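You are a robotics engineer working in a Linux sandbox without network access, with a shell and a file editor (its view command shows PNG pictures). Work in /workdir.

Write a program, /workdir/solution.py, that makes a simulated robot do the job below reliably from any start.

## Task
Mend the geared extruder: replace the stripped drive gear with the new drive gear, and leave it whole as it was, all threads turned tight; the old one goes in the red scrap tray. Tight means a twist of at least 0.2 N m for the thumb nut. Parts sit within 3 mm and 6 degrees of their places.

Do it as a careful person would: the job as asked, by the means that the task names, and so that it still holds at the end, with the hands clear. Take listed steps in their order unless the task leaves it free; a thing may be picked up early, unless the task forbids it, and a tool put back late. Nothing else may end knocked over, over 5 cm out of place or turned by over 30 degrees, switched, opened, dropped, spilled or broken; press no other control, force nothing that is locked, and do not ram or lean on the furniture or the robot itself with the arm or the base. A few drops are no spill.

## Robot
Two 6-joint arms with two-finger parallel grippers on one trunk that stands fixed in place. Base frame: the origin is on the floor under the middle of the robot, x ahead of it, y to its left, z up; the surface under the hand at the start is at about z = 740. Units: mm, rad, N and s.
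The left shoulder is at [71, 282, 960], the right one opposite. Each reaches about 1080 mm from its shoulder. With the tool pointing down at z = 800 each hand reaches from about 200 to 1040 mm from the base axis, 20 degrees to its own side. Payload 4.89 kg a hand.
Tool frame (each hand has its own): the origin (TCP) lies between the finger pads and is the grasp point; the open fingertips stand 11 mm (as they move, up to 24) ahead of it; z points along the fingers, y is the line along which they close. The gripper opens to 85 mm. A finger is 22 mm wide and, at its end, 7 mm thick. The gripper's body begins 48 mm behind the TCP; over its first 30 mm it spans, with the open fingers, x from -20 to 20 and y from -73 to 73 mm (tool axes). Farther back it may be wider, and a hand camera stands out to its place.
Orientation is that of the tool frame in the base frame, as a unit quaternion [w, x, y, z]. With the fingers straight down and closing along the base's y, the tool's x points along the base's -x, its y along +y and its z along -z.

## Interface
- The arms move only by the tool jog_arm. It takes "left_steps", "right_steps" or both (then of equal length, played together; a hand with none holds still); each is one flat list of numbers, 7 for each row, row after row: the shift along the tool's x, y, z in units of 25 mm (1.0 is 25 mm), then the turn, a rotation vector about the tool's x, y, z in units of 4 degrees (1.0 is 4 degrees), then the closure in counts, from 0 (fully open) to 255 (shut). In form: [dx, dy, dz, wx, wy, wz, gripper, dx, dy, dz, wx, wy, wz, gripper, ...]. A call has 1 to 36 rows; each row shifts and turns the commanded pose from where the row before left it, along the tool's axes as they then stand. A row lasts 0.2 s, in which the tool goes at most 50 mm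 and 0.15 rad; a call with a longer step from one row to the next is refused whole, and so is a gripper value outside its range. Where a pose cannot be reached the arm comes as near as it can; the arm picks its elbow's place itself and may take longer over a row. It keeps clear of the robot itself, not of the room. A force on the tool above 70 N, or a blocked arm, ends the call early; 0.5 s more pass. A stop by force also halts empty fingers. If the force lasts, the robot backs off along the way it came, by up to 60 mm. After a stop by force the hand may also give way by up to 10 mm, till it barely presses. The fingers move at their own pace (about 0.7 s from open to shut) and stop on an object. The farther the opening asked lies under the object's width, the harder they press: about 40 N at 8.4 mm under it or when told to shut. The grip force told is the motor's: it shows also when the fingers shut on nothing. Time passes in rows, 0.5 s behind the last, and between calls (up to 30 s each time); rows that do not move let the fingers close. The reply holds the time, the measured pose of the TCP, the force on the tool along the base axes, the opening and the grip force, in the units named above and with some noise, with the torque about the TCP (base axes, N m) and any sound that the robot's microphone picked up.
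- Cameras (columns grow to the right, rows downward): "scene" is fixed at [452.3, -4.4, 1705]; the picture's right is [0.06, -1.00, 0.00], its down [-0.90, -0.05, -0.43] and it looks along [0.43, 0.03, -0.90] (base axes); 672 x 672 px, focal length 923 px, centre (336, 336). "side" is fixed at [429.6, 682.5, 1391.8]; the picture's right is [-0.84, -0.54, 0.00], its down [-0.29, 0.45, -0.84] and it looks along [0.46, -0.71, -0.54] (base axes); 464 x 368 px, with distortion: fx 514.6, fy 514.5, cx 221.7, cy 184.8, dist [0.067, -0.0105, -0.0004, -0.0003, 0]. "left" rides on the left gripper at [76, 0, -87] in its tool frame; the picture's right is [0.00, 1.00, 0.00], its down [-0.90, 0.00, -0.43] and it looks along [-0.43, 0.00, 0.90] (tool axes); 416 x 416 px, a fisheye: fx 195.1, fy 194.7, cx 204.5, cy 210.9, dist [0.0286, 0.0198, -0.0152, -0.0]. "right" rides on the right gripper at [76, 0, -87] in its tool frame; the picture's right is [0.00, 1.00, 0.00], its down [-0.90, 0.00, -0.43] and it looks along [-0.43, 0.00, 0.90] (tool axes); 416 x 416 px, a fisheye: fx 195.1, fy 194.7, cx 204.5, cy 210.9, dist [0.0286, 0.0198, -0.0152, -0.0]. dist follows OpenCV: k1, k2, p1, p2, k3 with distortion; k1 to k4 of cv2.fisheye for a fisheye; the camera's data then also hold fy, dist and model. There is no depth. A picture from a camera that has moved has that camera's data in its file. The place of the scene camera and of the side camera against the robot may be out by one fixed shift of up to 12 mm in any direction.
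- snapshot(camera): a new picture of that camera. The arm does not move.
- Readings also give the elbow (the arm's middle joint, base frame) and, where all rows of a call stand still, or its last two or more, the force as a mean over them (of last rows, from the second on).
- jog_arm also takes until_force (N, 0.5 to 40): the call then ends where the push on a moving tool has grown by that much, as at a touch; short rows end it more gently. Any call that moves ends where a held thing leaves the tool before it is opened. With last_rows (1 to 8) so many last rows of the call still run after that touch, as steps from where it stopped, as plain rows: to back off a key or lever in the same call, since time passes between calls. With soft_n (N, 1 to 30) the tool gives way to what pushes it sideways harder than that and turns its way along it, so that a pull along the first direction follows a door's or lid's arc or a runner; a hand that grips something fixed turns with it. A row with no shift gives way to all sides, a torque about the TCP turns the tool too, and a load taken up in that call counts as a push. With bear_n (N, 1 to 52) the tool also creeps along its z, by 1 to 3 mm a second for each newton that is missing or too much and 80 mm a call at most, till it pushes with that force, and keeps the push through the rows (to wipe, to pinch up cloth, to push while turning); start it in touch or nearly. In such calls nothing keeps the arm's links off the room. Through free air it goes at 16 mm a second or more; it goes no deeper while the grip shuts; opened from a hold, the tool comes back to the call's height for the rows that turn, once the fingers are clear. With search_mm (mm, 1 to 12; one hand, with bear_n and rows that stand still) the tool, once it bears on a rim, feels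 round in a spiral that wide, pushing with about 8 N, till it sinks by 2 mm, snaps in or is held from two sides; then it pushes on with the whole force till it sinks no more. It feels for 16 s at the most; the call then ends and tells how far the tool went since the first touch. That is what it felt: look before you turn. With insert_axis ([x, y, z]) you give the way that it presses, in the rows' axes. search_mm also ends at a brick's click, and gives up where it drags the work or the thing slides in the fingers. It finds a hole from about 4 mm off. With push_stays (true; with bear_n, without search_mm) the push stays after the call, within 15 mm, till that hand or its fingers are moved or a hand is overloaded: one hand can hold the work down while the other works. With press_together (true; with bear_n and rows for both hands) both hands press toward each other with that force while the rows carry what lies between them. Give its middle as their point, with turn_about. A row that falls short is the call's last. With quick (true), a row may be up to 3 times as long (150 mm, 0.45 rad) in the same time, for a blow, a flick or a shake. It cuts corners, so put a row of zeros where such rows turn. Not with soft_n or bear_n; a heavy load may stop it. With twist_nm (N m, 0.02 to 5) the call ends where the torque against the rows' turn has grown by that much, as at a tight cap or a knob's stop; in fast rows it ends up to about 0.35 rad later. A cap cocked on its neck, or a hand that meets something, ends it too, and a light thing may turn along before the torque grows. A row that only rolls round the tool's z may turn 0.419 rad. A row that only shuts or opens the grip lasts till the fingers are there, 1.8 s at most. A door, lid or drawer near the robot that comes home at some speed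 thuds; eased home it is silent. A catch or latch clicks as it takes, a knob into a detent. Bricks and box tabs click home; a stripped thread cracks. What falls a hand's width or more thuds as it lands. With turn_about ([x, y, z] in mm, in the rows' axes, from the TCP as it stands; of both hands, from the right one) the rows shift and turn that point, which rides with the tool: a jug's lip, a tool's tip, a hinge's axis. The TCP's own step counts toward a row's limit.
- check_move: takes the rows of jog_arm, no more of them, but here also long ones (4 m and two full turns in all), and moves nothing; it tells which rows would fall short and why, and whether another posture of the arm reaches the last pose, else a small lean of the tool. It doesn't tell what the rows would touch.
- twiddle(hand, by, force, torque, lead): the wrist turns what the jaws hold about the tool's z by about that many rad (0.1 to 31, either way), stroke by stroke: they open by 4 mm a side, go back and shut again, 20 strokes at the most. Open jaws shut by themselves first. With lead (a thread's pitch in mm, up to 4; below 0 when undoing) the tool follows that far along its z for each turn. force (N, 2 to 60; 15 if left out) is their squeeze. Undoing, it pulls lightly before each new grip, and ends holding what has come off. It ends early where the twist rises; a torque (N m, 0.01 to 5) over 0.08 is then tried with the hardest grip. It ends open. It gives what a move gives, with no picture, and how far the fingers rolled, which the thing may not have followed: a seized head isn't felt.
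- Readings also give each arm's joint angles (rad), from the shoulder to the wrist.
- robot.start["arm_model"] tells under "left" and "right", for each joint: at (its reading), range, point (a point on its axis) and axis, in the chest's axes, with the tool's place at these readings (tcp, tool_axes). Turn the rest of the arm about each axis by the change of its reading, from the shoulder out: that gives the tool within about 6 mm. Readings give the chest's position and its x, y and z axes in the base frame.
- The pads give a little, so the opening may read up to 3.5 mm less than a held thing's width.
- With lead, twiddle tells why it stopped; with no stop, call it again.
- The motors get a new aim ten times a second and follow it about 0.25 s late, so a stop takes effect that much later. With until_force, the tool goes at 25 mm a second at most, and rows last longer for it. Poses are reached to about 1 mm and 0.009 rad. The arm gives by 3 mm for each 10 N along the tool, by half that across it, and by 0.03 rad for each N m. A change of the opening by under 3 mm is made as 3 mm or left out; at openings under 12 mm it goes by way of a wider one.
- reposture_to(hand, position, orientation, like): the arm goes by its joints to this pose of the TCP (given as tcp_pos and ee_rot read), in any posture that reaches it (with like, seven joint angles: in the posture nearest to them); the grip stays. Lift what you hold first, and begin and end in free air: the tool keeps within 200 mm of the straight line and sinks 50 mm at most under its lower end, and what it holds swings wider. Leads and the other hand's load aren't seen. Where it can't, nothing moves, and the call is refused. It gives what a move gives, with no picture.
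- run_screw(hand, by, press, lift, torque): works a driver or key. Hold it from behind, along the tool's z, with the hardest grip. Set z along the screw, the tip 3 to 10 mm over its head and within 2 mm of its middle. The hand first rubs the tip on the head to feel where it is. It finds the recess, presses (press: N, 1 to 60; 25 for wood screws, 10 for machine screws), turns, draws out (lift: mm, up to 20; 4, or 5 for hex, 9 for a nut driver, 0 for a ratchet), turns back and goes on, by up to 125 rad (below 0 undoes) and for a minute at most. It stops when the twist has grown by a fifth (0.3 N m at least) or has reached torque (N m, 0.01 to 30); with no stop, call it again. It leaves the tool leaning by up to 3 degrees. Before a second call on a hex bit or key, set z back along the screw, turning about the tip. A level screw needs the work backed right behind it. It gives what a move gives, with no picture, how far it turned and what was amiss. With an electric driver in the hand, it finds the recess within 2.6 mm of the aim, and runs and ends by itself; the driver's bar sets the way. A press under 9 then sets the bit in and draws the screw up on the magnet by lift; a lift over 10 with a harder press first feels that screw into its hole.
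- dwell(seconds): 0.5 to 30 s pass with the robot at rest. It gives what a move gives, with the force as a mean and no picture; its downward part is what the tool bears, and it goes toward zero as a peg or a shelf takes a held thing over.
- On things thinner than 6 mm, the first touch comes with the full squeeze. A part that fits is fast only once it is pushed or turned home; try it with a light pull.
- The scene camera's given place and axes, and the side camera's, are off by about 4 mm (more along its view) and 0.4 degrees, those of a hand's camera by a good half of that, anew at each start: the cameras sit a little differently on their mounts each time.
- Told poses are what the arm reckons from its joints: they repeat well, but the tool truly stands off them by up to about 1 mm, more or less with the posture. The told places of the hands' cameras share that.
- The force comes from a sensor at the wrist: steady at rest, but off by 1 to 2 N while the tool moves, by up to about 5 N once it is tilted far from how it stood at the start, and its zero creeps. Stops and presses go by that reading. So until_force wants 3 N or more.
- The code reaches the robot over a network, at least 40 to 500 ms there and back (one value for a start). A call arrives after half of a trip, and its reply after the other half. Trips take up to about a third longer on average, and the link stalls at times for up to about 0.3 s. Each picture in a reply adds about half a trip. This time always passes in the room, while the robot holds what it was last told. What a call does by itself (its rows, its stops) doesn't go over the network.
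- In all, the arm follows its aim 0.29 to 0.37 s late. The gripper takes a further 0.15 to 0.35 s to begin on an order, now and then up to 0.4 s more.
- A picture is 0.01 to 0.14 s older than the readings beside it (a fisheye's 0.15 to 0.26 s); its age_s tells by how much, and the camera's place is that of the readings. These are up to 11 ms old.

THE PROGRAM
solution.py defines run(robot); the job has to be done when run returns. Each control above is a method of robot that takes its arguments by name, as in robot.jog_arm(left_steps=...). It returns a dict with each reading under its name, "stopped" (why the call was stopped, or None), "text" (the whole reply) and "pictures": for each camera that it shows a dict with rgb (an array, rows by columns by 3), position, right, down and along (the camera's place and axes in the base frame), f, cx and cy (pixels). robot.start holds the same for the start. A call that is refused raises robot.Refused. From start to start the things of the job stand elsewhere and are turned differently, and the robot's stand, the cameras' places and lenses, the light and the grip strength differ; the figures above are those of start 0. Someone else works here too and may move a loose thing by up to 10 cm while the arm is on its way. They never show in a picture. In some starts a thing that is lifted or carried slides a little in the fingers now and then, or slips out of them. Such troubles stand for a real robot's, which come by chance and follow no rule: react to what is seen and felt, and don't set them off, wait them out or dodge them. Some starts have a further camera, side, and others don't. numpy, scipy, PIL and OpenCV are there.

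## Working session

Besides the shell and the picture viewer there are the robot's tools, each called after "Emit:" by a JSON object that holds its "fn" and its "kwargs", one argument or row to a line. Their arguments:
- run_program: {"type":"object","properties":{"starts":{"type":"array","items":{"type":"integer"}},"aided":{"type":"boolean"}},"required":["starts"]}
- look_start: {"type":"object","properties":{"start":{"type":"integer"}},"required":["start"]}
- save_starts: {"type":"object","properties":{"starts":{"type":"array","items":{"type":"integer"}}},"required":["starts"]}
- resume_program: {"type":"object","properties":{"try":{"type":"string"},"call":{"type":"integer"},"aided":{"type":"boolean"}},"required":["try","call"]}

Start 0 reads:
time_s: 0.0
left_tcp_pos: [564.5, 324.6, 1030.8]
left_ee_rot: [0.001, 0.0, 1.0, 0.0]
left_wrist_force: [0.2, -0.1, 0.0]
left_moment: [0.02, 0.03, 0.0]
left_gripper_width: 85.1
left_gripper_force: 0.0
left_joint angles: [-0.077, 0.047, 0.0, 1.813, 1.861, 1.571, -0.077]
left_elbow: [80.0, 415.0, 1385.1]
right_tcp_pos: [553.6, -88.2, 1060.5]
right_ee_rot: [0.0, 0.0, 1.0, 0.0]
right_wrist_force: [0.0, 0.1, 0.0]
right_moment: [-0.01, 0.0, 0.01]
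right_gripper_width: 85.1
right_gripper_force: 0.0
right_joint angles: [0.365, 0.223, 0.0, 1.532, 1.754, 1.571, 0.365]
right_elbow: [144.9, -380.1, 1374.1]
chest position: [-0.0, -0.2, 960.1]
chest axes: [[1.0, 0.0, 0.0], [0.0, 1.0, 0.0], [0.0, 0.0, 1.0]]
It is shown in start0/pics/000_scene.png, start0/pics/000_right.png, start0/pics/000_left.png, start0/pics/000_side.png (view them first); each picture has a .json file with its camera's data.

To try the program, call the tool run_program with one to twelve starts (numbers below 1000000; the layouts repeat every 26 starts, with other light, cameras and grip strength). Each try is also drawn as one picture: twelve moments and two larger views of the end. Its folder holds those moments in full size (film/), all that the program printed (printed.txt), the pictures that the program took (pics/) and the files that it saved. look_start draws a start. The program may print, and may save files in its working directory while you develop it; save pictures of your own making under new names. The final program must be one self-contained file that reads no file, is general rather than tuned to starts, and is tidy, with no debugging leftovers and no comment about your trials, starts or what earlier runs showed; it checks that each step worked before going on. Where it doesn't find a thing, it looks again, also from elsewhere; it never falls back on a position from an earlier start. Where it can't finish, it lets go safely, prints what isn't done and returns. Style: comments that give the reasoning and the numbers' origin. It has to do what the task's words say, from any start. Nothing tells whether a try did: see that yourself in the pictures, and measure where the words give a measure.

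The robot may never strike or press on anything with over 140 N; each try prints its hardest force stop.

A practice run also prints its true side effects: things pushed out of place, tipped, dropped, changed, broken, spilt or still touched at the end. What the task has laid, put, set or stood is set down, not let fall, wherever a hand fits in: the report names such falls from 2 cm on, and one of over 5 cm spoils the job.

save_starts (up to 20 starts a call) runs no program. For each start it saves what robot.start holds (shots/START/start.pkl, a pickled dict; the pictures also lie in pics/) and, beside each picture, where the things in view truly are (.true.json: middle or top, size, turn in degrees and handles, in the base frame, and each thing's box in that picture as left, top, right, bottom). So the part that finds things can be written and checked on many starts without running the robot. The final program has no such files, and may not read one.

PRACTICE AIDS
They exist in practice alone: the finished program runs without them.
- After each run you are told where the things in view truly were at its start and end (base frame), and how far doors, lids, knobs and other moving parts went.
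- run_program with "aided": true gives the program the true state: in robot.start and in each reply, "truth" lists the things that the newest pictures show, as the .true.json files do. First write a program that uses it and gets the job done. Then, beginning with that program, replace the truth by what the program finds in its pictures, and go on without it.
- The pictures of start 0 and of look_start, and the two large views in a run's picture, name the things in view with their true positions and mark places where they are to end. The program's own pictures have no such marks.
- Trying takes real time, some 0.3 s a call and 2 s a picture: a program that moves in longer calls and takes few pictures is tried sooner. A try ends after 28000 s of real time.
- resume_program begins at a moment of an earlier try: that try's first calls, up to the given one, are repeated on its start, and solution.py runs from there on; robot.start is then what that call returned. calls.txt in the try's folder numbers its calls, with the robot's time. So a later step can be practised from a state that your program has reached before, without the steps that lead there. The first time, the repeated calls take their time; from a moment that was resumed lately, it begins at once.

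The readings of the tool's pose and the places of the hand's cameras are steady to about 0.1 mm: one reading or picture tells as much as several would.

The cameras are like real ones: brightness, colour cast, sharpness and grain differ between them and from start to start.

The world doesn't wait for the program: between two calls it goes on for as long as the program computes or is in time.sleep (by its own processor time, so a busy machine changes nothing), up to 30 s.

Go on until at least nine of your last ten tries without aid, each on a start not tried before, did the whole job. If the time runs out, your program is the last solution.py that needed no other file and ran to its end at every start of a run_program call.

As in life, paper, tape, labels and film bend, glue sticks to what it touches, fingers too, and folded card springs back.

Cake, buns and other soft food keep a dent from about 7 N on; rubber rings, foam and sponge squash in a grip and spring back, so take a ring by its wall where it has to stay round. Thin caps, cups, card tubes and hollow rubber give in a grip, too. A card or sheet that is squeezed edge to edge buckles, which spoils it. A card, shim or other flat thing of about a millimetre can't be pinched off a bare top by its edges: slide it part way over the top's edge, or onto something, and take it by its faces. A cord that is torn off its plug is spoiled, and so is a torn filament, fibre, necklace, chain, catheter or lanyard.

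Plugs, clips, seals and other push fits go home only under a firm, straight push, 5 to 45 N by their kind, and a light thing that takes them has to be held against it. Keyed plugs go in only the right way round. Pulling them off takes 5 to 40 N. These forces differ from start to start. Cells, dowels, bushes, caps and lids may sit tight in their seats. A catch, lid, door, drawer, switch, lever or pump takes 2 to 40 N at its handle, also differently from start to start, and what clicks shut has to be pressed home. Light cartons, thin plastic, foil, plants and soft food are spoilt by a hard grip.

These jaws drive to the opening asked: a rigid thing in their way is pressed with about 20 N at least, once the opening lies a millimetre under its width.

```bash
cd /workdir; ls -laR . | head -50; cat start0/pics/*.json; nproc; free -g; python3 -V
```

```text
.:
total 16
drwxr-xr-x  4 agent agent 4096 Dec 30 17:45 .
drwxr-xr-x 22 root  root  4096 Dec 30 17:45 ..
drwxr-xr-x  2 agent agent 4096 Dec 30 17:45 pics
drwxr-xr-x  3 agent agent 4096 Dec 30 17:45 start0

./pics:
total 8
drwxr-xr-x 2 agent agent 4096 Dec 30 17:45 .
drwxr-xr-x 4 agent agent 4096 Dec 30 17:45 ..

./start0:
total 12
drwxr-xr-x 3 agent agent 4096 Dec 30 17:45 .
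drwxr-xr-x 4 agent agent 4096 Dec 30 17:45 ..
drwxr-xr-x 2 agent agent 4096 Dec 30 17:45 pics

./start0/pics:
total 1356
drwxr-xr-x 2 agent agent   4096 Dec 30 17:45 .
drwxr-xr-x 3 agent agent   4096 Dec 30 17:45 ..
-rw-r--r-- 1 agent agent    262 Jan  1  1970 000_left.json
-rw-r--r-- 1 agent agent 233990 Jan  1  1970 000_left.png
-rw-r--r-- 1 agent agent    268 Jan  1  1970 000_right.json
-rw-r--r-- 1 agent agent 214106 Jan  1  1970 000_right.png
-rw-r--r-- 1 agent agent    195 Jan  1  1970 000_scene.json
-rw-r--r-- 1 agent agent 622899 Jan  1  1970 000_scene.png
-rw-r--r-- 1 agent agent    276 Jan  1  1970 000_side.json
-rw-r--r-- 1 agent agent 280800 Jan  1  1970 000_side.png
{"position": [487.3, 324.8, 1118.1], "right": [0.0002, 1.0, -0.0005], "down": [0.9019, 0.0, 0.432], "along": [0.432, -0.0005, -0.9019], "f": 195.1, "cx": 204.5, "cy": 210.9, "fy": 194.7, "dist": [0.0286, 0.0198, -0.0152, -0.0], "model": "fisheye", "age_s": 0.18}{"position": [477.7, -87.2, 1148.1], "right": [0.0012, 1.0, -0.0004], "down": [0.9026, -0.0009, 0.4306], "along": [0.4306, -0.001, -0.9026], "f": 195.1, "cx": 204.5, "cy": 210.9, "fy": 194.7, "dist": [0.0286, 0.0198, -0.0152, -0.0], "model": "fisheye", "age_s": 0.172}{"position": [452.3, -4.4, 1705.0], "right": [0.0585, -0.9983, 0.0], "down": [-0.8998, -0.0527, -0.4332], "along": [0.4325, 0.0253, -0.9013], "f": 923.2, "cx": 336.0, "cy": 336.0, "age_s": 0.024}{"position": [429.6, 682.5, 1391.8], "right": [-0.8413, -0.5405, 0.0], "down": [-0.2915, 0.4538, -0.8421], "along": [0.4552, -0.7085, -0.5393], "f": 514.6, "cx": 221.7, "cy": 184.8, "fy": 514.5, "dist": [0.067, -0.0105, -0.0004, -0.0003, 0], "model": "radial", "age_s": 0.036}2
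               total        used        free      shared  buff/cache   available
Mem:               3           0           3           0           0           3
Swap:              0           0           0
Python 3.13.15
```

View /workdir/start0/pics/000_scene.png

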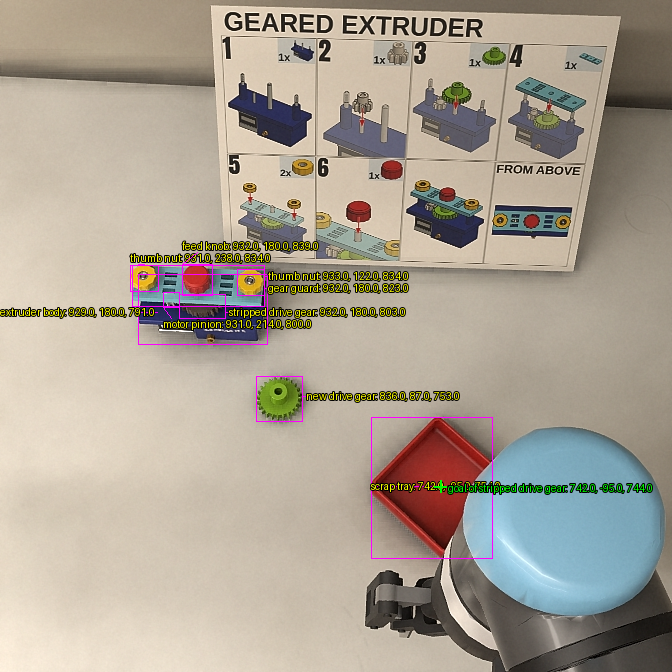

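View /workdir/start0/pics/000_right.png

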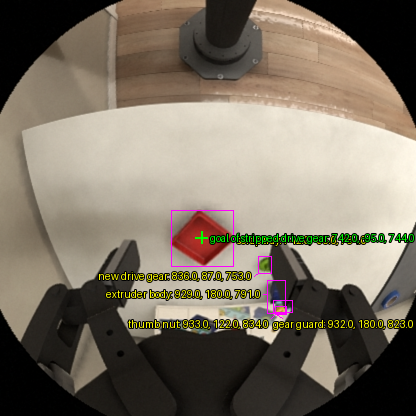

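View /workdir/start0/pics/000_left.png

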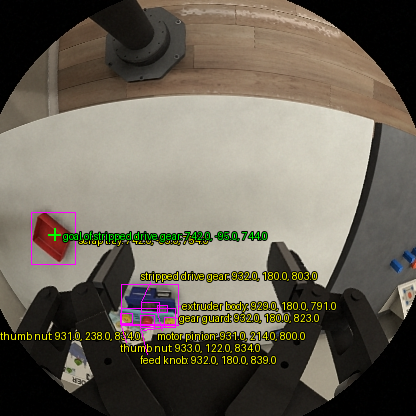

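View /workdir/start0/pics/000_side.png

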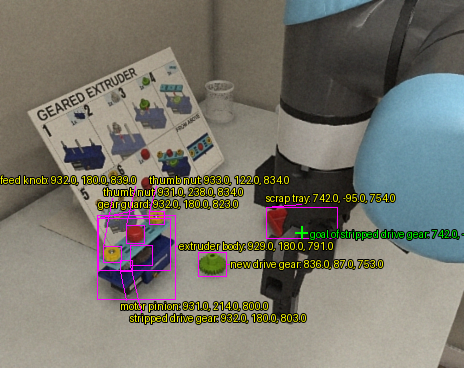

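Emit:
{"fn": "save_starts", "kwargs": {
  "starts": [0,1,2,3,4,5,6,7,8,9,10,11,12]
}}

```text
shots/0: start.pkl, pics/000_scene.true.json, pics/000_right.true.json, pics/000_left.true.json, pics/000_side.true.json
shots/1: start.pkl, pics/000_scene.true.json, pics/000_right.true.json, pics/000_left.true.json, pics/000_side.true.json
shots/2: start.pkl, pics/000_scene.true.json, pics/000_right.true.json, pics/000_left.true.json, pics/000_side.true.json
shots/3: start.pkl, pics/000_scene.true.json, pics/000_right.true.json, pics/000_left.true.json, pics/000_side.true.json
shots/4: start.pkl, pics/000_scene.true.json, pics/000_right.true.json, pics/000_left.true.json, pics/000_side.true.json
shots/5: start.pkl, pics/000_scene.true.json, pics/000_right.true.json, pics/000_left.true.json, pics/000_side.true.json
shots/6: start.pkl, pics/000_scene.true.json, pics/000_right.true.json, pics/000_left.true.json, pics/000_side.true.json
shots/7: start.pkl, pics/000_scene.true.json, pics/000_right.true.json, pics/000_left.true.json, pics/000_side.true.json
shots/8: start.pkl, pics/000_scene.true.json, pics/000_right.true.json, pics/000_left.true.json, pics/000_side.true.json
shots/9: start.pkl, pics/000_scene.true.json, pics/000_right.true.json, pics/000_left.true.json, pics/000_side.true.json
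shots/10: start.pkl, pics/000_scene.true.json, pics/000_right.true.json, pics/000_left.true.json, pics/000_side.true.json
shots/11: start.pkl, pics/000_scene.true.json, pics/000_right.true.json, pics/000_left.true.json, pics/000_side.true.json
shots/12: start.pkl, pics/000_scene.true.json, pics/000_right.true.json, pics/000_left.true.json, pics/000_side.true.json
```

```bash
cd /workdir; python3 -c "
from PIL import Image
im=Image.open('start0/pics/000_scene.png').crop((205,0,625,280)).resize((1680,1120),Image.LANCZOS); im.save('/tmp/a.png')"; pip list 2>/dev/null
```

```text
(no output)
```

View /tmp/a.png

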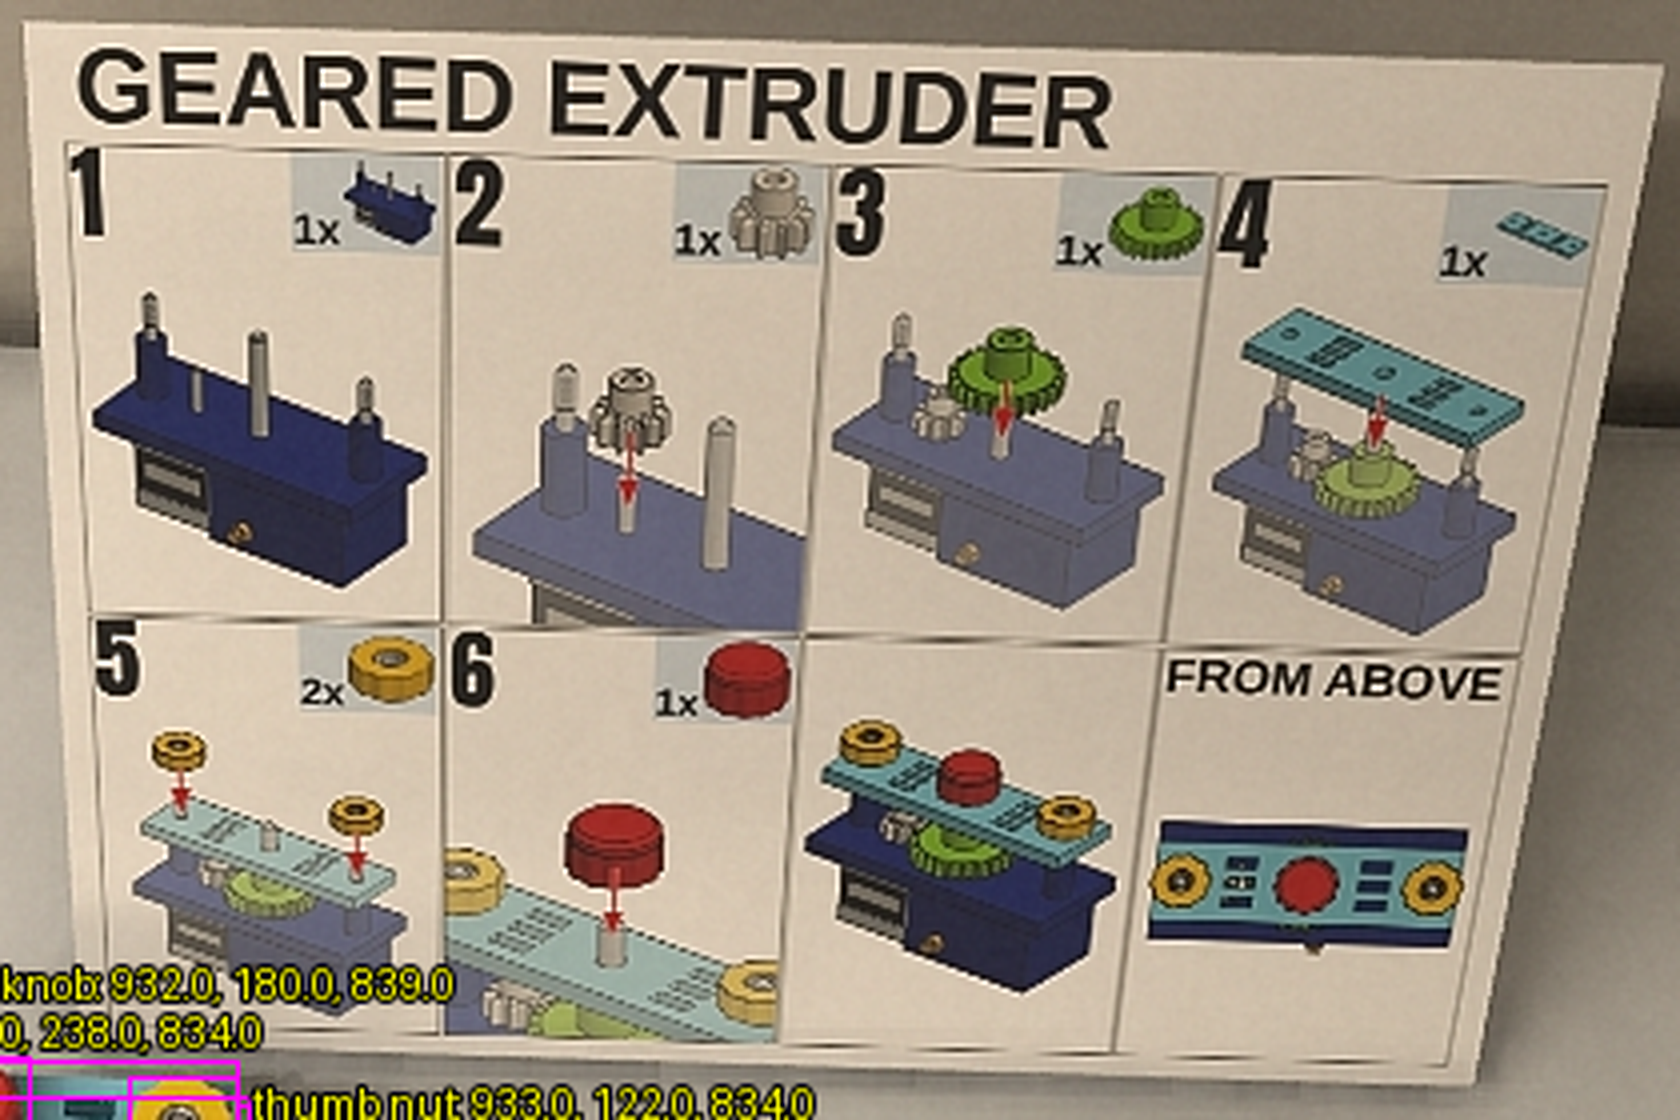

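Emit:
{"fn": "save_starts", "kwargs": {
  "starts": [13,14,15,16,17,18,19,20,21,22,23,24,25]
}}

```text
shots/13: start.pkl, pics/000_scene.true.json, pics/000_right.true.json, pics/000_left.true.json, pics/000_side.true.json
shots/14: start.pkl, pics/000_scene.true.json, pics/000_right.true.json, pics/000_left.true.json, pics/000_side.true.json
shots/15: start.pkl, pics/000_scene.true.json, pics/000_right.true.json, pics/000_left.true.json, pics/000_side.true.json
shots/16: start.pkl, pics/000_scene.true.json, pics/000_right.true.json, pics/000_left.true.json, pics/000_side.true.json
shots/17: start.pkl, pics/000_scene.true.json, pics/000_right.true.json, pics/000_left.true.json, pics/000_side.true.json
shots/18: start.pkl, pics/000_scene.true.json, pics/000_right.true.json, pics/000_left.true.json, pics/000_side.true.json
shots/19: start.pkl, pics/000_scene.true.json, pics/000_right.true.json, pics/000_left.true.json, pics/000_side.true.json
shots/20: start.pkl, pics/000_scene.true.json, pics/000_right.true.json, pics/000_left.true.json, pics/000_side.true.json
shots/21: start.pkl, pics/000_scene.true.json, pics/000_right.true.json, pics/000_left.true.json, pics/000_side.true.json
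shots/22: start.pkl, pics/000_scene.true.json, pics/000_right.true.json, pics/000_left.true.json, pics/000_side.true.json
shots/23: start.pkl, pics/000_scene.true.json, pics/000_right.true.json, pics/000_left.true.json, pics/000_side.true.json
shots/24: start.pkl, pics/000_scene.true.json, pics/000_right.true.json, pics/000_left.true.json, pics/000_side.true.json
shots/25: start.pkl, pics/000_scene.true.json, pics/000_right.true.json, pics/000_left.true.json, pics/000_side.true.json
```

```bash
cd /workdir; cat shots/0/pics/000_scene.true.json; echo; python3 -c "
import pickle
d=pickle.load(open('shots/0/start.pkl','rb'))
for k,v in d.items():
    if k=='pictures':
        for c,p in v.items(): print(c,{a:(b.shape if hasattr(b,'shape') and b.ndim>1 else b) for a,b in p.items()})
    else: print(repr(k),':',v)
"; python3 -c "import cv2,scipy,numpy;print(cv2.__version__,scipy.__version__,numpy.__version__)"; python3 -c "import matplotlib"; python3 -c "import mujoco"
```

```text
{"time_s": 0.0, "things": [{"name": "extruder body", "centre": [929.0, 180.0, 791.0], "size": [140.0, 65.0, 103.0], "yaw": -89.0, "tilt": 0, "foot_top_z": [740.0, 843.0], "box": [138, 274, 267, 344]}, {"name": "motor pinion", "centre": [931.0, 214.0, 800.0], "size": [23.0, 23.0, 21.0], "yaw": -89.0, "tilt": 0, "foot_top_z": [790.0, 811.0], "box": [163, 292, 179, 307]}, {"name": "new drive gear", "centre": [836.0, 87.0, 753.0], "size": [51.0, 51.0, 27.0], "yaw": 151.0, "tilt": 0, "foot_top_z": [740.0, 767.0], "box": [256, 376, 302, 421]}, {"name": "gear guard", "centre": [932.0, 180.0, 823.0], "size": [140.0, 40.0, 8.0], "yaw": -89.0, "tilt": 0, "foot_top_z": [819.0, 827.0], "box": [132, 265, 264, 306]}, {"name": "thumb nut", "centre": [931.0, 238.0, 834.0], "size": [27.0, 27.0, 14.0], "yaw": -89.0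, "tilt": 0, "foot_top_z": [827.0, 841.0], "box": [130, 265, 158, 291]}, {"name": "thumb nut", "centre": [933.0, 122.0, 834.0], "size": [27.0, 27.0, 14.0], "yaw": -89.0, "tilt": 0, "foot_top_z": [827.0, 841.0], "box": [237, 269, 264, 295]}, {"name": "feed knob", "centre": [932.0, 180.0, 839.0], "size": [30.0, 30.0, 18.0], "yaw": -89.0, "tilt": 0, "foot_top_z": [830.0, 848.0], "box": [182, 264, 212, 295]}, {"name": "stripped drive gear", "centre": [932.0, 180.0, 803.0], "size": [51.0, 51.0, 27.0], "yaw": -82.0, "tilt": 0, "foot_top_z": [790.0, 817.0], "box": [179, 294, 225, 318]}, {"name": "red scrap tray", "top": [742.0, -95.0, 744.0], "size": [98.0, 98.0], "yaw": -40.0}, {"name": "scrap tray", "centre": [742.0, -95.0, 754.0], "size": [110.0, 110.0, 28.0], "yaw": -40.0, "tilt": 0, "foot_top_z": [740.0, 768.0], "box": [371, 417, 492, 558]}]}
'stopped' : None
'text' : time_s: 0.0
left_tcp_pos: [564.5, 324.6, 1030.8]
left_ee_rot: [0.001, 0.0, 1.0, 0.0]
left_wrist_force: [0.2, -0.1, 0.0]
left_moment: [0.02, 0.03, 0.0]
left_gripper_width: 85.1
left_gripper_force: 0.0
left_joint angles: [-0.077, 0.047, 0.0, 1.813, 1.861, 1.571, -0.077]
left_elbow: [80.0, 415.0, 1385.1]
right_tcp_pos: [553.6, -88.2, 1060.5]
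right_ee_rot: [0.0, 0.0, 1.0, 0.0]
right_wrist_force: [0.0, 0.1, 0.0]
right_moment: [-0.01, 0.0, 0.01]
right_gripper_width: 85.1
right_gripper_force: 0.0
right_joint angles: [0.365, 0.223, 0.0, 1.532, 1.754, 1.571, 0.365]
right_elbow: [144.9, -380.1, 1374.1]
chest position: [-0.0, -0.2, 960.1]
chest axes: [[1.0, 0.0, 0.0], [0.0, 1.0, 0.0], [0.0, 0.0, 1.0]]
'time_s' : 0.0
'left_tcp_pos' : [564.5, 324.6, 1030.8]
'left_ee_rot' : [0.001, 0.0, 1.0, 0.0]
'left_wrist_force' : [0.2, -0.1, 0.0]
'left_moment' : [0.02, 0.03, 0.0]
'left_gripper_width' : 85.1
'left_gripper_force' : 0.0
'left_joint angles' : [-0.077, 0.047, 0.0, 1.813, 1.861, 1.571, -0.077]
'left_elbow' : [80.0, 415.0, 1385.1]
'right_tcp_pos' : [553.6, -88.2, 1060.5]
'right_ee_rot' : [0.0, 0.0, 1.0, 0.0]
'right_wrist_force' : [0.0, 0.1, 0.0]
'right_moment' : [-0.01, 0.0, 0.01]
'right_gripper_width' : 85.1
'right_gripper_force' : 0.0
'right_joint angles' : [0.365, 0.223, 0.0, 1.532, 1.754, 1.571, 0.365]
'right_elbow' : [144.9, -380.1, 1374.1]
'chest position' : [-0.0, -0.2, 960.1]
'chest axes' : [[1.0, 0.0, 0.0], [0.0, 1.0, 0.0], [0.0, 0.0, 1.0]]
scene {'position': array([ 452.3,   -4.4, 1705. ]), 'right': array([ 0.0585, -0.9983,  0.    ]), 'down': array([-0.8998, -0.0527, -0.4332]), 'along': array([ 0.4325,  0.0253, -0.9013]), 'f': 923.2, 'cx': 336.0, 'cy': 336.0, 'age_s': 0.024, 'rgb': (672, 672, 3)}
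right {'position': array([ 477.7,  -87.2, 1148.1]), 'right': array([ 1.2e-03,  1.0e+00, -4.0e-04]), 'down': array([ 9.026e-01, -9.000e-04,  4.306e-01]), 'along': array([ 0.4306, -0.001 , -0.9026]), 'f': 195.1, 'cx': 204.5, 'cy': 210.9, 'fy': 194.7, 'dist': array([ 0.0286,  0.0198, -0.0152, -0.    ]), 'model': 'fisheye', 'age_s': 0.172, 'rgb': (416, 416, 3)}
left {'position': array([ 487.3,  324.8, 1118.1]), 'right': array([ 2.e-04,  1.e+00, -5.e-04]), 'down': array([0.9019, 0.    , 0.432 ]), 'along': array([ 4.320e-01, -5.000e-04, -9.019e-01]), 'f': 195.1, 'cx': 204.5, 'cy': 210.9, 'fy': 194.7, 'dist': array([ 0.0286,  0.0198, -0.0152, -0.    ]), 'model': 'fisheye', 'age_s': 0.18, 'rgb': (416, 416, 3)}
side {'position': array([ 429.6,  682.5, 1391.8]), 'right': array([-0.8413, -0.5405,  0.    ]), 'down': array([-0.2915,  0.4538, -0.8421]), 'along': array([ 0.4552, -0.7085, -0.5393]), 'f': 514.6, 'cx': 221.7, 'cy': 184.8, 'fy': 514.5, 'dist': array([ 0.067 , -0.0105, -0.0004, -0.0003,  0.    ]), 'model': 'radial', 'age_s': 0.036, 'rgb': (368, 464, 3)}
'arm_model' : {'left': {'at': [-0.07679, 0.0466, 0.00017, 1.8134, 1.86087, 1.57097, -0.07645], 'range': [[-2.96706, 2.96706], [-1.65806, 1.95477], [0.0, 0.0], [0.03491, 2.86234], [-1.15192, 4.76475], [-2.96706, 2.96706], [-3.05433, 3.05433]], 'point': [[60.0, 420.0, 0.0], [70.6, 282.4, 0.0], [70.6, 282.4, 0.0], [80.3, 414.5, 424.5], [454.9, 443.4, 312.7], [464.6, 316.7, 312.7], [564.4, 324.4, 212.8]], 'axis': [[0.0, 0.0, -1.0], [-0.0767, 0.9971, 0.0], [0.0, 0.0, 0.0], [-0.0767, 0.9971, 0.0], [0.0767, -0.9971, 0.0], [0.9971, 0.0767, 0.0009], [-0.0009, -0.0002, 1.0]], 'slides': [False, False, False, False, False, False, False], 'tcp': [564.5, 324.5, 70.8], 'tool_axes': [[-1.0, -0.0003, -0.0009], [-0.0003, 1.0, 0.0002], [0.0009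, 0.0002, -1.0]]}, 'right': {'at': [0.3646, 0.2234, 0.0, 1.5317, 1.75475, 1.57045, 0.3653], 'range': [[-2.96706, 2.96706], [-1.65806, 1.95477], [0.0, 0.0], [0.03491, 2.86234], [-1.15192, 4.76475], [-2.96706, 2.96706], [-3.05433, 3.05433]], 'point': [[60.0, -420.0, 0.0], [10.8, -291.1, 0.0], [10.8, -291.1, 0.0], [145.5, -379.9, 414.4], [505.5, -242.5, 342.6], [460.2, -123.8, 342.6], [553.6, -88.1, 242.6]], 'axis': [[0.0, 0.0, 1.0], [-0.3566, 0.9342, 0.0], [0.0, 0.0, 0.0], [-0.3566, 0.9342, 0.0], [0.3566, -0.9342, 0.0], [-0.9342, -0.3566, 0.0004], [-0.0005, 0.0002, -1.0]], 'slides': [False, False, False, False, False, False, False], 'tcp': [553.5, -88.1, 100.5], 'tool_axes': [[-1.0, 0.0007, 0.0005], [0.0007, 1.0, 0.0002], [-0.0005, 0.0002, -1.0]]}}
4.12.0 1.16.1 2.3.5Traceback (most recent call last):
  File "<string>", line 1, in <module>
    import matplotlib
ModuleNotFoundError: No module named 'matplotlib'
```

```bash
cd /workdir; mkdir -p dev; cat > dev/lay.py <<'E'
import json,pickle,numpy as np
from PIL import Image, ImageDraw
for s in range(26):
    T={}
    for c in ['scene','left','right','side']:
        try: j=json.load(open(f'shots/{s}/pics/000_{c}.true.json'))
        except: continue
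        for t in j['things']:
            T.setdefault(t['name'],t)
    d=pickle.load(open(f'shots/{s}/start.pkl','rb'))
    f=lambda n:(T[n].get('centre'),T[n]['yaw']) if n in T else None
    print(s,'body',f('extruder body'),T['extruder body']['size'],T['extruder body']['foot_top_z'],'new',f('new drive gear'),T['new drive gear']['size'],'tray',f('scrap tray'),T['scrap tray']['size'], set(T)-{'extruder body','new drive gear','scrap tray','red scrap tray','motor pinion','gear guard','thumb nut','feed knob','stripped drive gear'})
    print('    ',d['left_tcp_pos'],d['right_tcp_pos'],d['chest position'],d['pictures']['scene']['position'],list(d['pictures']))
for k,r in enumerate([range(0,9),range(9,18),range(18,26)]):
    W=Image.new('RGB',(672*3,672*3))
    for i,s in enumerate(r):
        d=pickle.load(open(f'shots/{s}/start.pkl','rb'))
        im=Image.fromarray(d['pictures']['scene']['rgb']); ImageDraw.Draw(im).text((5,5),str(s),fill=(255,0,255),font_size=30)
        W.paste(im,(672*(i%3),672*(i//3)))
    W.save(f'/tmp/m{k}.png')
E
python3 dev/lay.py
```

```text
0 body ([929.0, 180.0, 791.0], -89.0) [140.0, 65.0, 103.0] [740.0, 843.0] new ([836.0, 87.0, 753.0], 151.0) [51.0, 51.0, 27.0] tray ([742.0, -95.0, 754.0], -40.0) [110.0, 110.0, 28.0] set()
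     [564.5, 324.6, 1030.8] [553.6, -88.2, 1060.5] [-0.0, -0.2, 960.1] [ 452.3   -4.4 1705. ] ['scene', 'right', 'left', 'side']
1 body ([872.0, 123.0, 791.0], -10.0) [140.0, 65.0, 103.0] [740.0, 843.0] new ([817.0, -27.0, 753.0], -60.0) [51.0, 51.0, 27.0] tray ([776.0, -173.0, 754.0], 167.0) [110.0, 110.0, 28.0] set()
     [596.1, 384.6, 1042.1] [546.3, -125.0, 1081.5] [-0.1, -0.0, 960.0] [ 476.  -460.4 1491.6] ['scene', 'right', 'left', 'side']Traceback (most recent call last):
  File "/workdir/dev/lay.py", line 12, in <module>
    print(s,'body',f('extruder body'),T['extruder body']['size'],T['extruder body']['foot_top_z'],'new',f('new drive gear'),T['new drive gear']['size'],'tray',f('scrap tray'),T['scrap tray']['size'], set(T)-{'extruder body','new drive gear','scrap tray','red scrap tray','motor pinion','gear guard','thumb nut','feed knob','stripped drive gear'})
                                                                                                                                                                               ~^^^^^^^^^^^^^^
KeyError: 'scrap tray'
```

View /tmp/m0.png

```text
The path /tmp/m0.png does not exist. Please provide a valid path.
```

```bash
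cd /workdir; cat > dev/lay.py <<'E'
import json,pickle,numpy as np
from PIL import Image, ImageDraw
for s in range(26):
    T={}
    for c in ['scene','left','right','side']:
        try: j=json.load(open(f'shots/{s}/pics/000_{c}.true.json'))
        except: continue
        for t in j['things']:
            T.setdefault(t['name'],t)
    d=pickle.load(open(f'shots/{s}/start.pkl','rb'))
    f=lambda n:([int(x) for x in T[n].get('centre')],int(T[n]['yaw']),[int(x) for x in T[n]['size']]) if n in T else None
    print(s,'body',f('extruder body'),'new',f('new drive gear'),'tray',f('scrap tray'), set(T)-{'extruder body','new drive gear','scrap tray','red scrap tray','motor pinion','gear guard','thumb nut','feed knob','stripped drive gear'})
    print('    ',d['left_tcp_pos'],d['right_tcp_pos'],d['pictures']['scene']['position'],len(d['pictures']))
for k,r in enumerate([range(0,9),range(9,18),range(18,26)]):
    W=Image.new('RGB',(672*3,672*3))
    for i,s in enumerate(r):
        d=pickle.load(open(f'shots/{s}/start.pkl','rb'))
        im=Image.fromarray(d['pictures']['scene']['rgb']); ImageDraw.Draw(im).text((5,5),str(s),fill=(255,0,255),font_size=30)
        W.paste(im,(672*(i%3),672*(i//3)))
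    W.resize((1500,1500),Image.LANCZOS).save(f'/tmp/m{k}.png')
E
python3 dev/lay.py
```

```text
0 body ([929, 180, 791], -89, [140, 65, 103]) new ([836, 87, 753], 151, [51, 51, 27]) tray ([742, -95, 754], -40, [110, 110, 28]) set()
     [564.5, 324.6, 1030.8] [553.6, -88.2, 1060.5] [ 452.3   -4.4 1705. ] 4
1 body ([872, 123, 791], -10, [140, 65, 103]) new ([817, -27, 753], -60, [51, 51, 27]) tray ([776, -173, 754], 167, [110, 110, 28]) set()
     [596.1, 384.6, 1042.1] [546.3, -125.0, 1081.5] [ 476.  -460.4 1491.6] 4
2 body ([738, 126, 791], -69, [140, 65, 103]) new ([891, -25, 753], 115, [51, 51, 27]) tray None set()
     [512.8, 225.4, 1080.1] [542.8, -140.1, 1035.7] [ 638.9  -88.8 1761.1] 4
3 body ([763, 143, 791], -160, [140, 65, 103]) new ([953, -41, 753], -15, [51, 51, 27]) tray ([884, -240, 754], -90, [110, 110, 28]) set()
     [550.2, 263.2, 1030.4] [656.4, -175.7, 1021.2] [ 461.3   54.9 1675.8] 4
4 body ([821, 116, 791], -67, [140, 65, 103]) new ([818, -39, 753], 59, [51, 51, 27]) tray ([786, -195, 754], 45, [110, 110, 28]) set()
     [605.1, 247.6, 1046.8] [663.1, -271.7, 1066.5] [ 701.4  -90.  1702.7] 4
5 body ([776, 132, 791], -41, [140, 65, 103]) new ([695, -104, 753], -164, [51, 51, 27]) tray None set()
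     [583.8, 285.8, 1077.9] [549.2, -112.4, 1103.8] [ 625.8  131.3 1760.9] 4
6 body ([883, 166, 791], -141, [140, 65, 103]) new ([837, 16, 753], -10, [51, 51, 27]) tray ([884, -190, 754], -90, [110, 110, 28]) set()
     [629.2, 318.8, 1017.2] [628.1, -202.2, 1000.4] [ 881.9   43.3 1762.7] 4
7 body ([724, 101, 791], -171, [140, 65, 103]) new ([862, 77, 753], -64, [51, 51, 27]) tray ([843, -132, 754], 4, [110, 110, 28]) set()
     [667.1, 352.7, 1092.0] [592.6, -133.5, 1004.2] [ 636.2  -69.2 1761.4] 4
8 body ([848, 100, 791], -101, [140, 65, 103]) new ([950, -57, 753], -17, [51, 51, 27]) tray None set()
     [610.8, 327.8, 1070.5] [655.8, -287.9, 1091.7] [ 980.5   42.  1736.5] 4
9 body ([795, 157, 791], -96, [140, 65, 103]) new ([884, 310, 753], 57, [51, 51, 27]) tray ([880, -163, 754], -143, [110, 110, 28]) set()
     [639.1, 424.5, 1058.0] [680.9, -232.4, 1050.7] [ 855.7  273.5 1760.7] 4
10 body ([830, 57, 791], -99, [140, 65, 103]) new ([733, -125, 753], 23, [51, 51, 27]) tray None set()
     [633.5, 335.9, 1042.7] [526.8, -191.1, 1089.2] [ 296.4 -190.2 2053.7] 4
11 body ([822, 119, 791], -37, [140, 65, 103]) new ([791, -47, 753], 85, [51, 51, 27]) tray ([950, -107, 754], 179, [110, 110, 28]) set()
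     [723.9, 351.4, 1011.6] [672.1, -287.8, 999.5] [ 676.6  -29.2 1707. ] 4
12 body ([875, 40, 791], -127, [140, 65, 103]) new ([914, -202, 753], -1, [51, 51, 27]) tray ([761, -196, 754], -27, [110, 110, 28]) set()
     [556.0, 251.3, 1002.8] [544.8, -308.9, 1003.3] [ 619.7   19.3 1727.5] 4
13 body ([897, 196, 791], -43, [140, 65, 103]) new ([672, 93, 753], 99, [51, 51, 27]) tray None set()
     [668.1, 393.6, 1030.2] [550.9, -105.4, 1043.1] [ 508.7    5.4 1704.7] 4
14 body ([815, 193, 791], -98, [140, 65, 103]) new ([809, 10, 753], -140, [51, 51, 27]) tray ([725, -149, 754], -38, [110, 110, 28]) set()
     [653.7, 391.1, 1044.2] [554.7, -82.1, 1083.4] [ 606.6  141.  1728.7] 4
15 body ([714, 70, 791], -151, [140, 65, 103]) new ([926, 100, 753], 140, [51, 51, 27]) tray ([884, -190, 754], -90, [110, 110, 28]) set()
     [524.3, 199.2, 1107.4] [610.1, -158.7, 1039.5] [ 535.7   43.9 1725.8] 4
16 body ([798, 134, 791], -41, [140, 65, 103]) new ([787, -42, 753], 110, [51, 51, 27]) tray None set()
     [546.8, 275.4, 1024.6] [624.4, -236.3, 1092.7] [ 441.2  -93.3 2069.6] 4
17 body ([894, 142, 791], -132, [140, 65, 103]) new ([773, 101, 753], -164, [51, 51, 27]) tray None set()
     [540.3, 281.1, 1070.0] [548.8, -114.6, 1071.1] [ 642.5 -103.4 1702.1] 4
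18 body ([747, 229, 791], -92, [140, 65, 103]) new ([724, -169, 753], 84, [51, 51, 27]) tray ([785, -3, 754], -85, [110, 110, 28]) set()
     [518.8, 397.6, 1031.2] [594.1, -106.0, 1057.2] [ 378.8  260.5 2023.6] 4
19 body ([846, 20, 791], -90, [140, 65, 103]) new ([748, 0, 753], 170, [51, 51, 27]) tray None set()
     [648.8, 284.0, 1024.2] [529.5, -184.4, 1066.3] [ 317.7 -207.2 2029.8] 4
20 body ([737, 30, 791], -56, [140, 65, 103]) new ([913, -222, 753], 34, [51, 51, 27]) tray None set()
     [667.5, 255.0, 1056.9] [623.1, -212.5, 1071.3] [ 516.    41.8 1682.1] 4
21 body ([740, -16, 791], -157, [140, 65, 103]) new ([929, 72, 753], -170, [51, 51, 27]) tray None set()
     [605.8, 287.3, 1057.0] [592.0, -264.1, 1084.0] [ 556.1  235.1 1702.5] 4
22 body ([764, 96, 791], -41, [140, 65, 103]) new ([697, -124, 753], -101, [51, 51, 27]) tray None set()
     [630.7, 243.3, 1105.6] [532.7, -172.8, 1000.6] [ 447.6  -88.5 1680.5] 4
23 body ([859, 78, 791], -100, [140, 65, 103]) new ([880, -131, 753], -47, [51, 51, 27]) tray ([738, -159, 754], 22, [110, 110, 28]) set()
     [596.4, 204.4, 1072.6] [526.6, -192.3, 1062.9] [ 490.8  -46.9 1691.6] 4
24 body ([806, 21, 791], -89, [140, 65, 103]) new ([884, 229, 753], -110, [51, 51, 27]) tray None set()
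     [677.4, 344.2, 1013.3] [499.0, -255.1, 1036.3] [ 5.1890e+02 -3.0000e-01  1.7466e+03] 4
25 body ([785, 18, 791], -121, [140, 65, 103]) new ([939, -107, 753], 66, [51, 51, 27]) tray ([884, -240, 754], -90, [110, 110, 28]) set()
     [548.1, 269.4, 1035.0] [618.1, -275.1, 1078.4] [ 981.7  -72.  1744. ] 4
```

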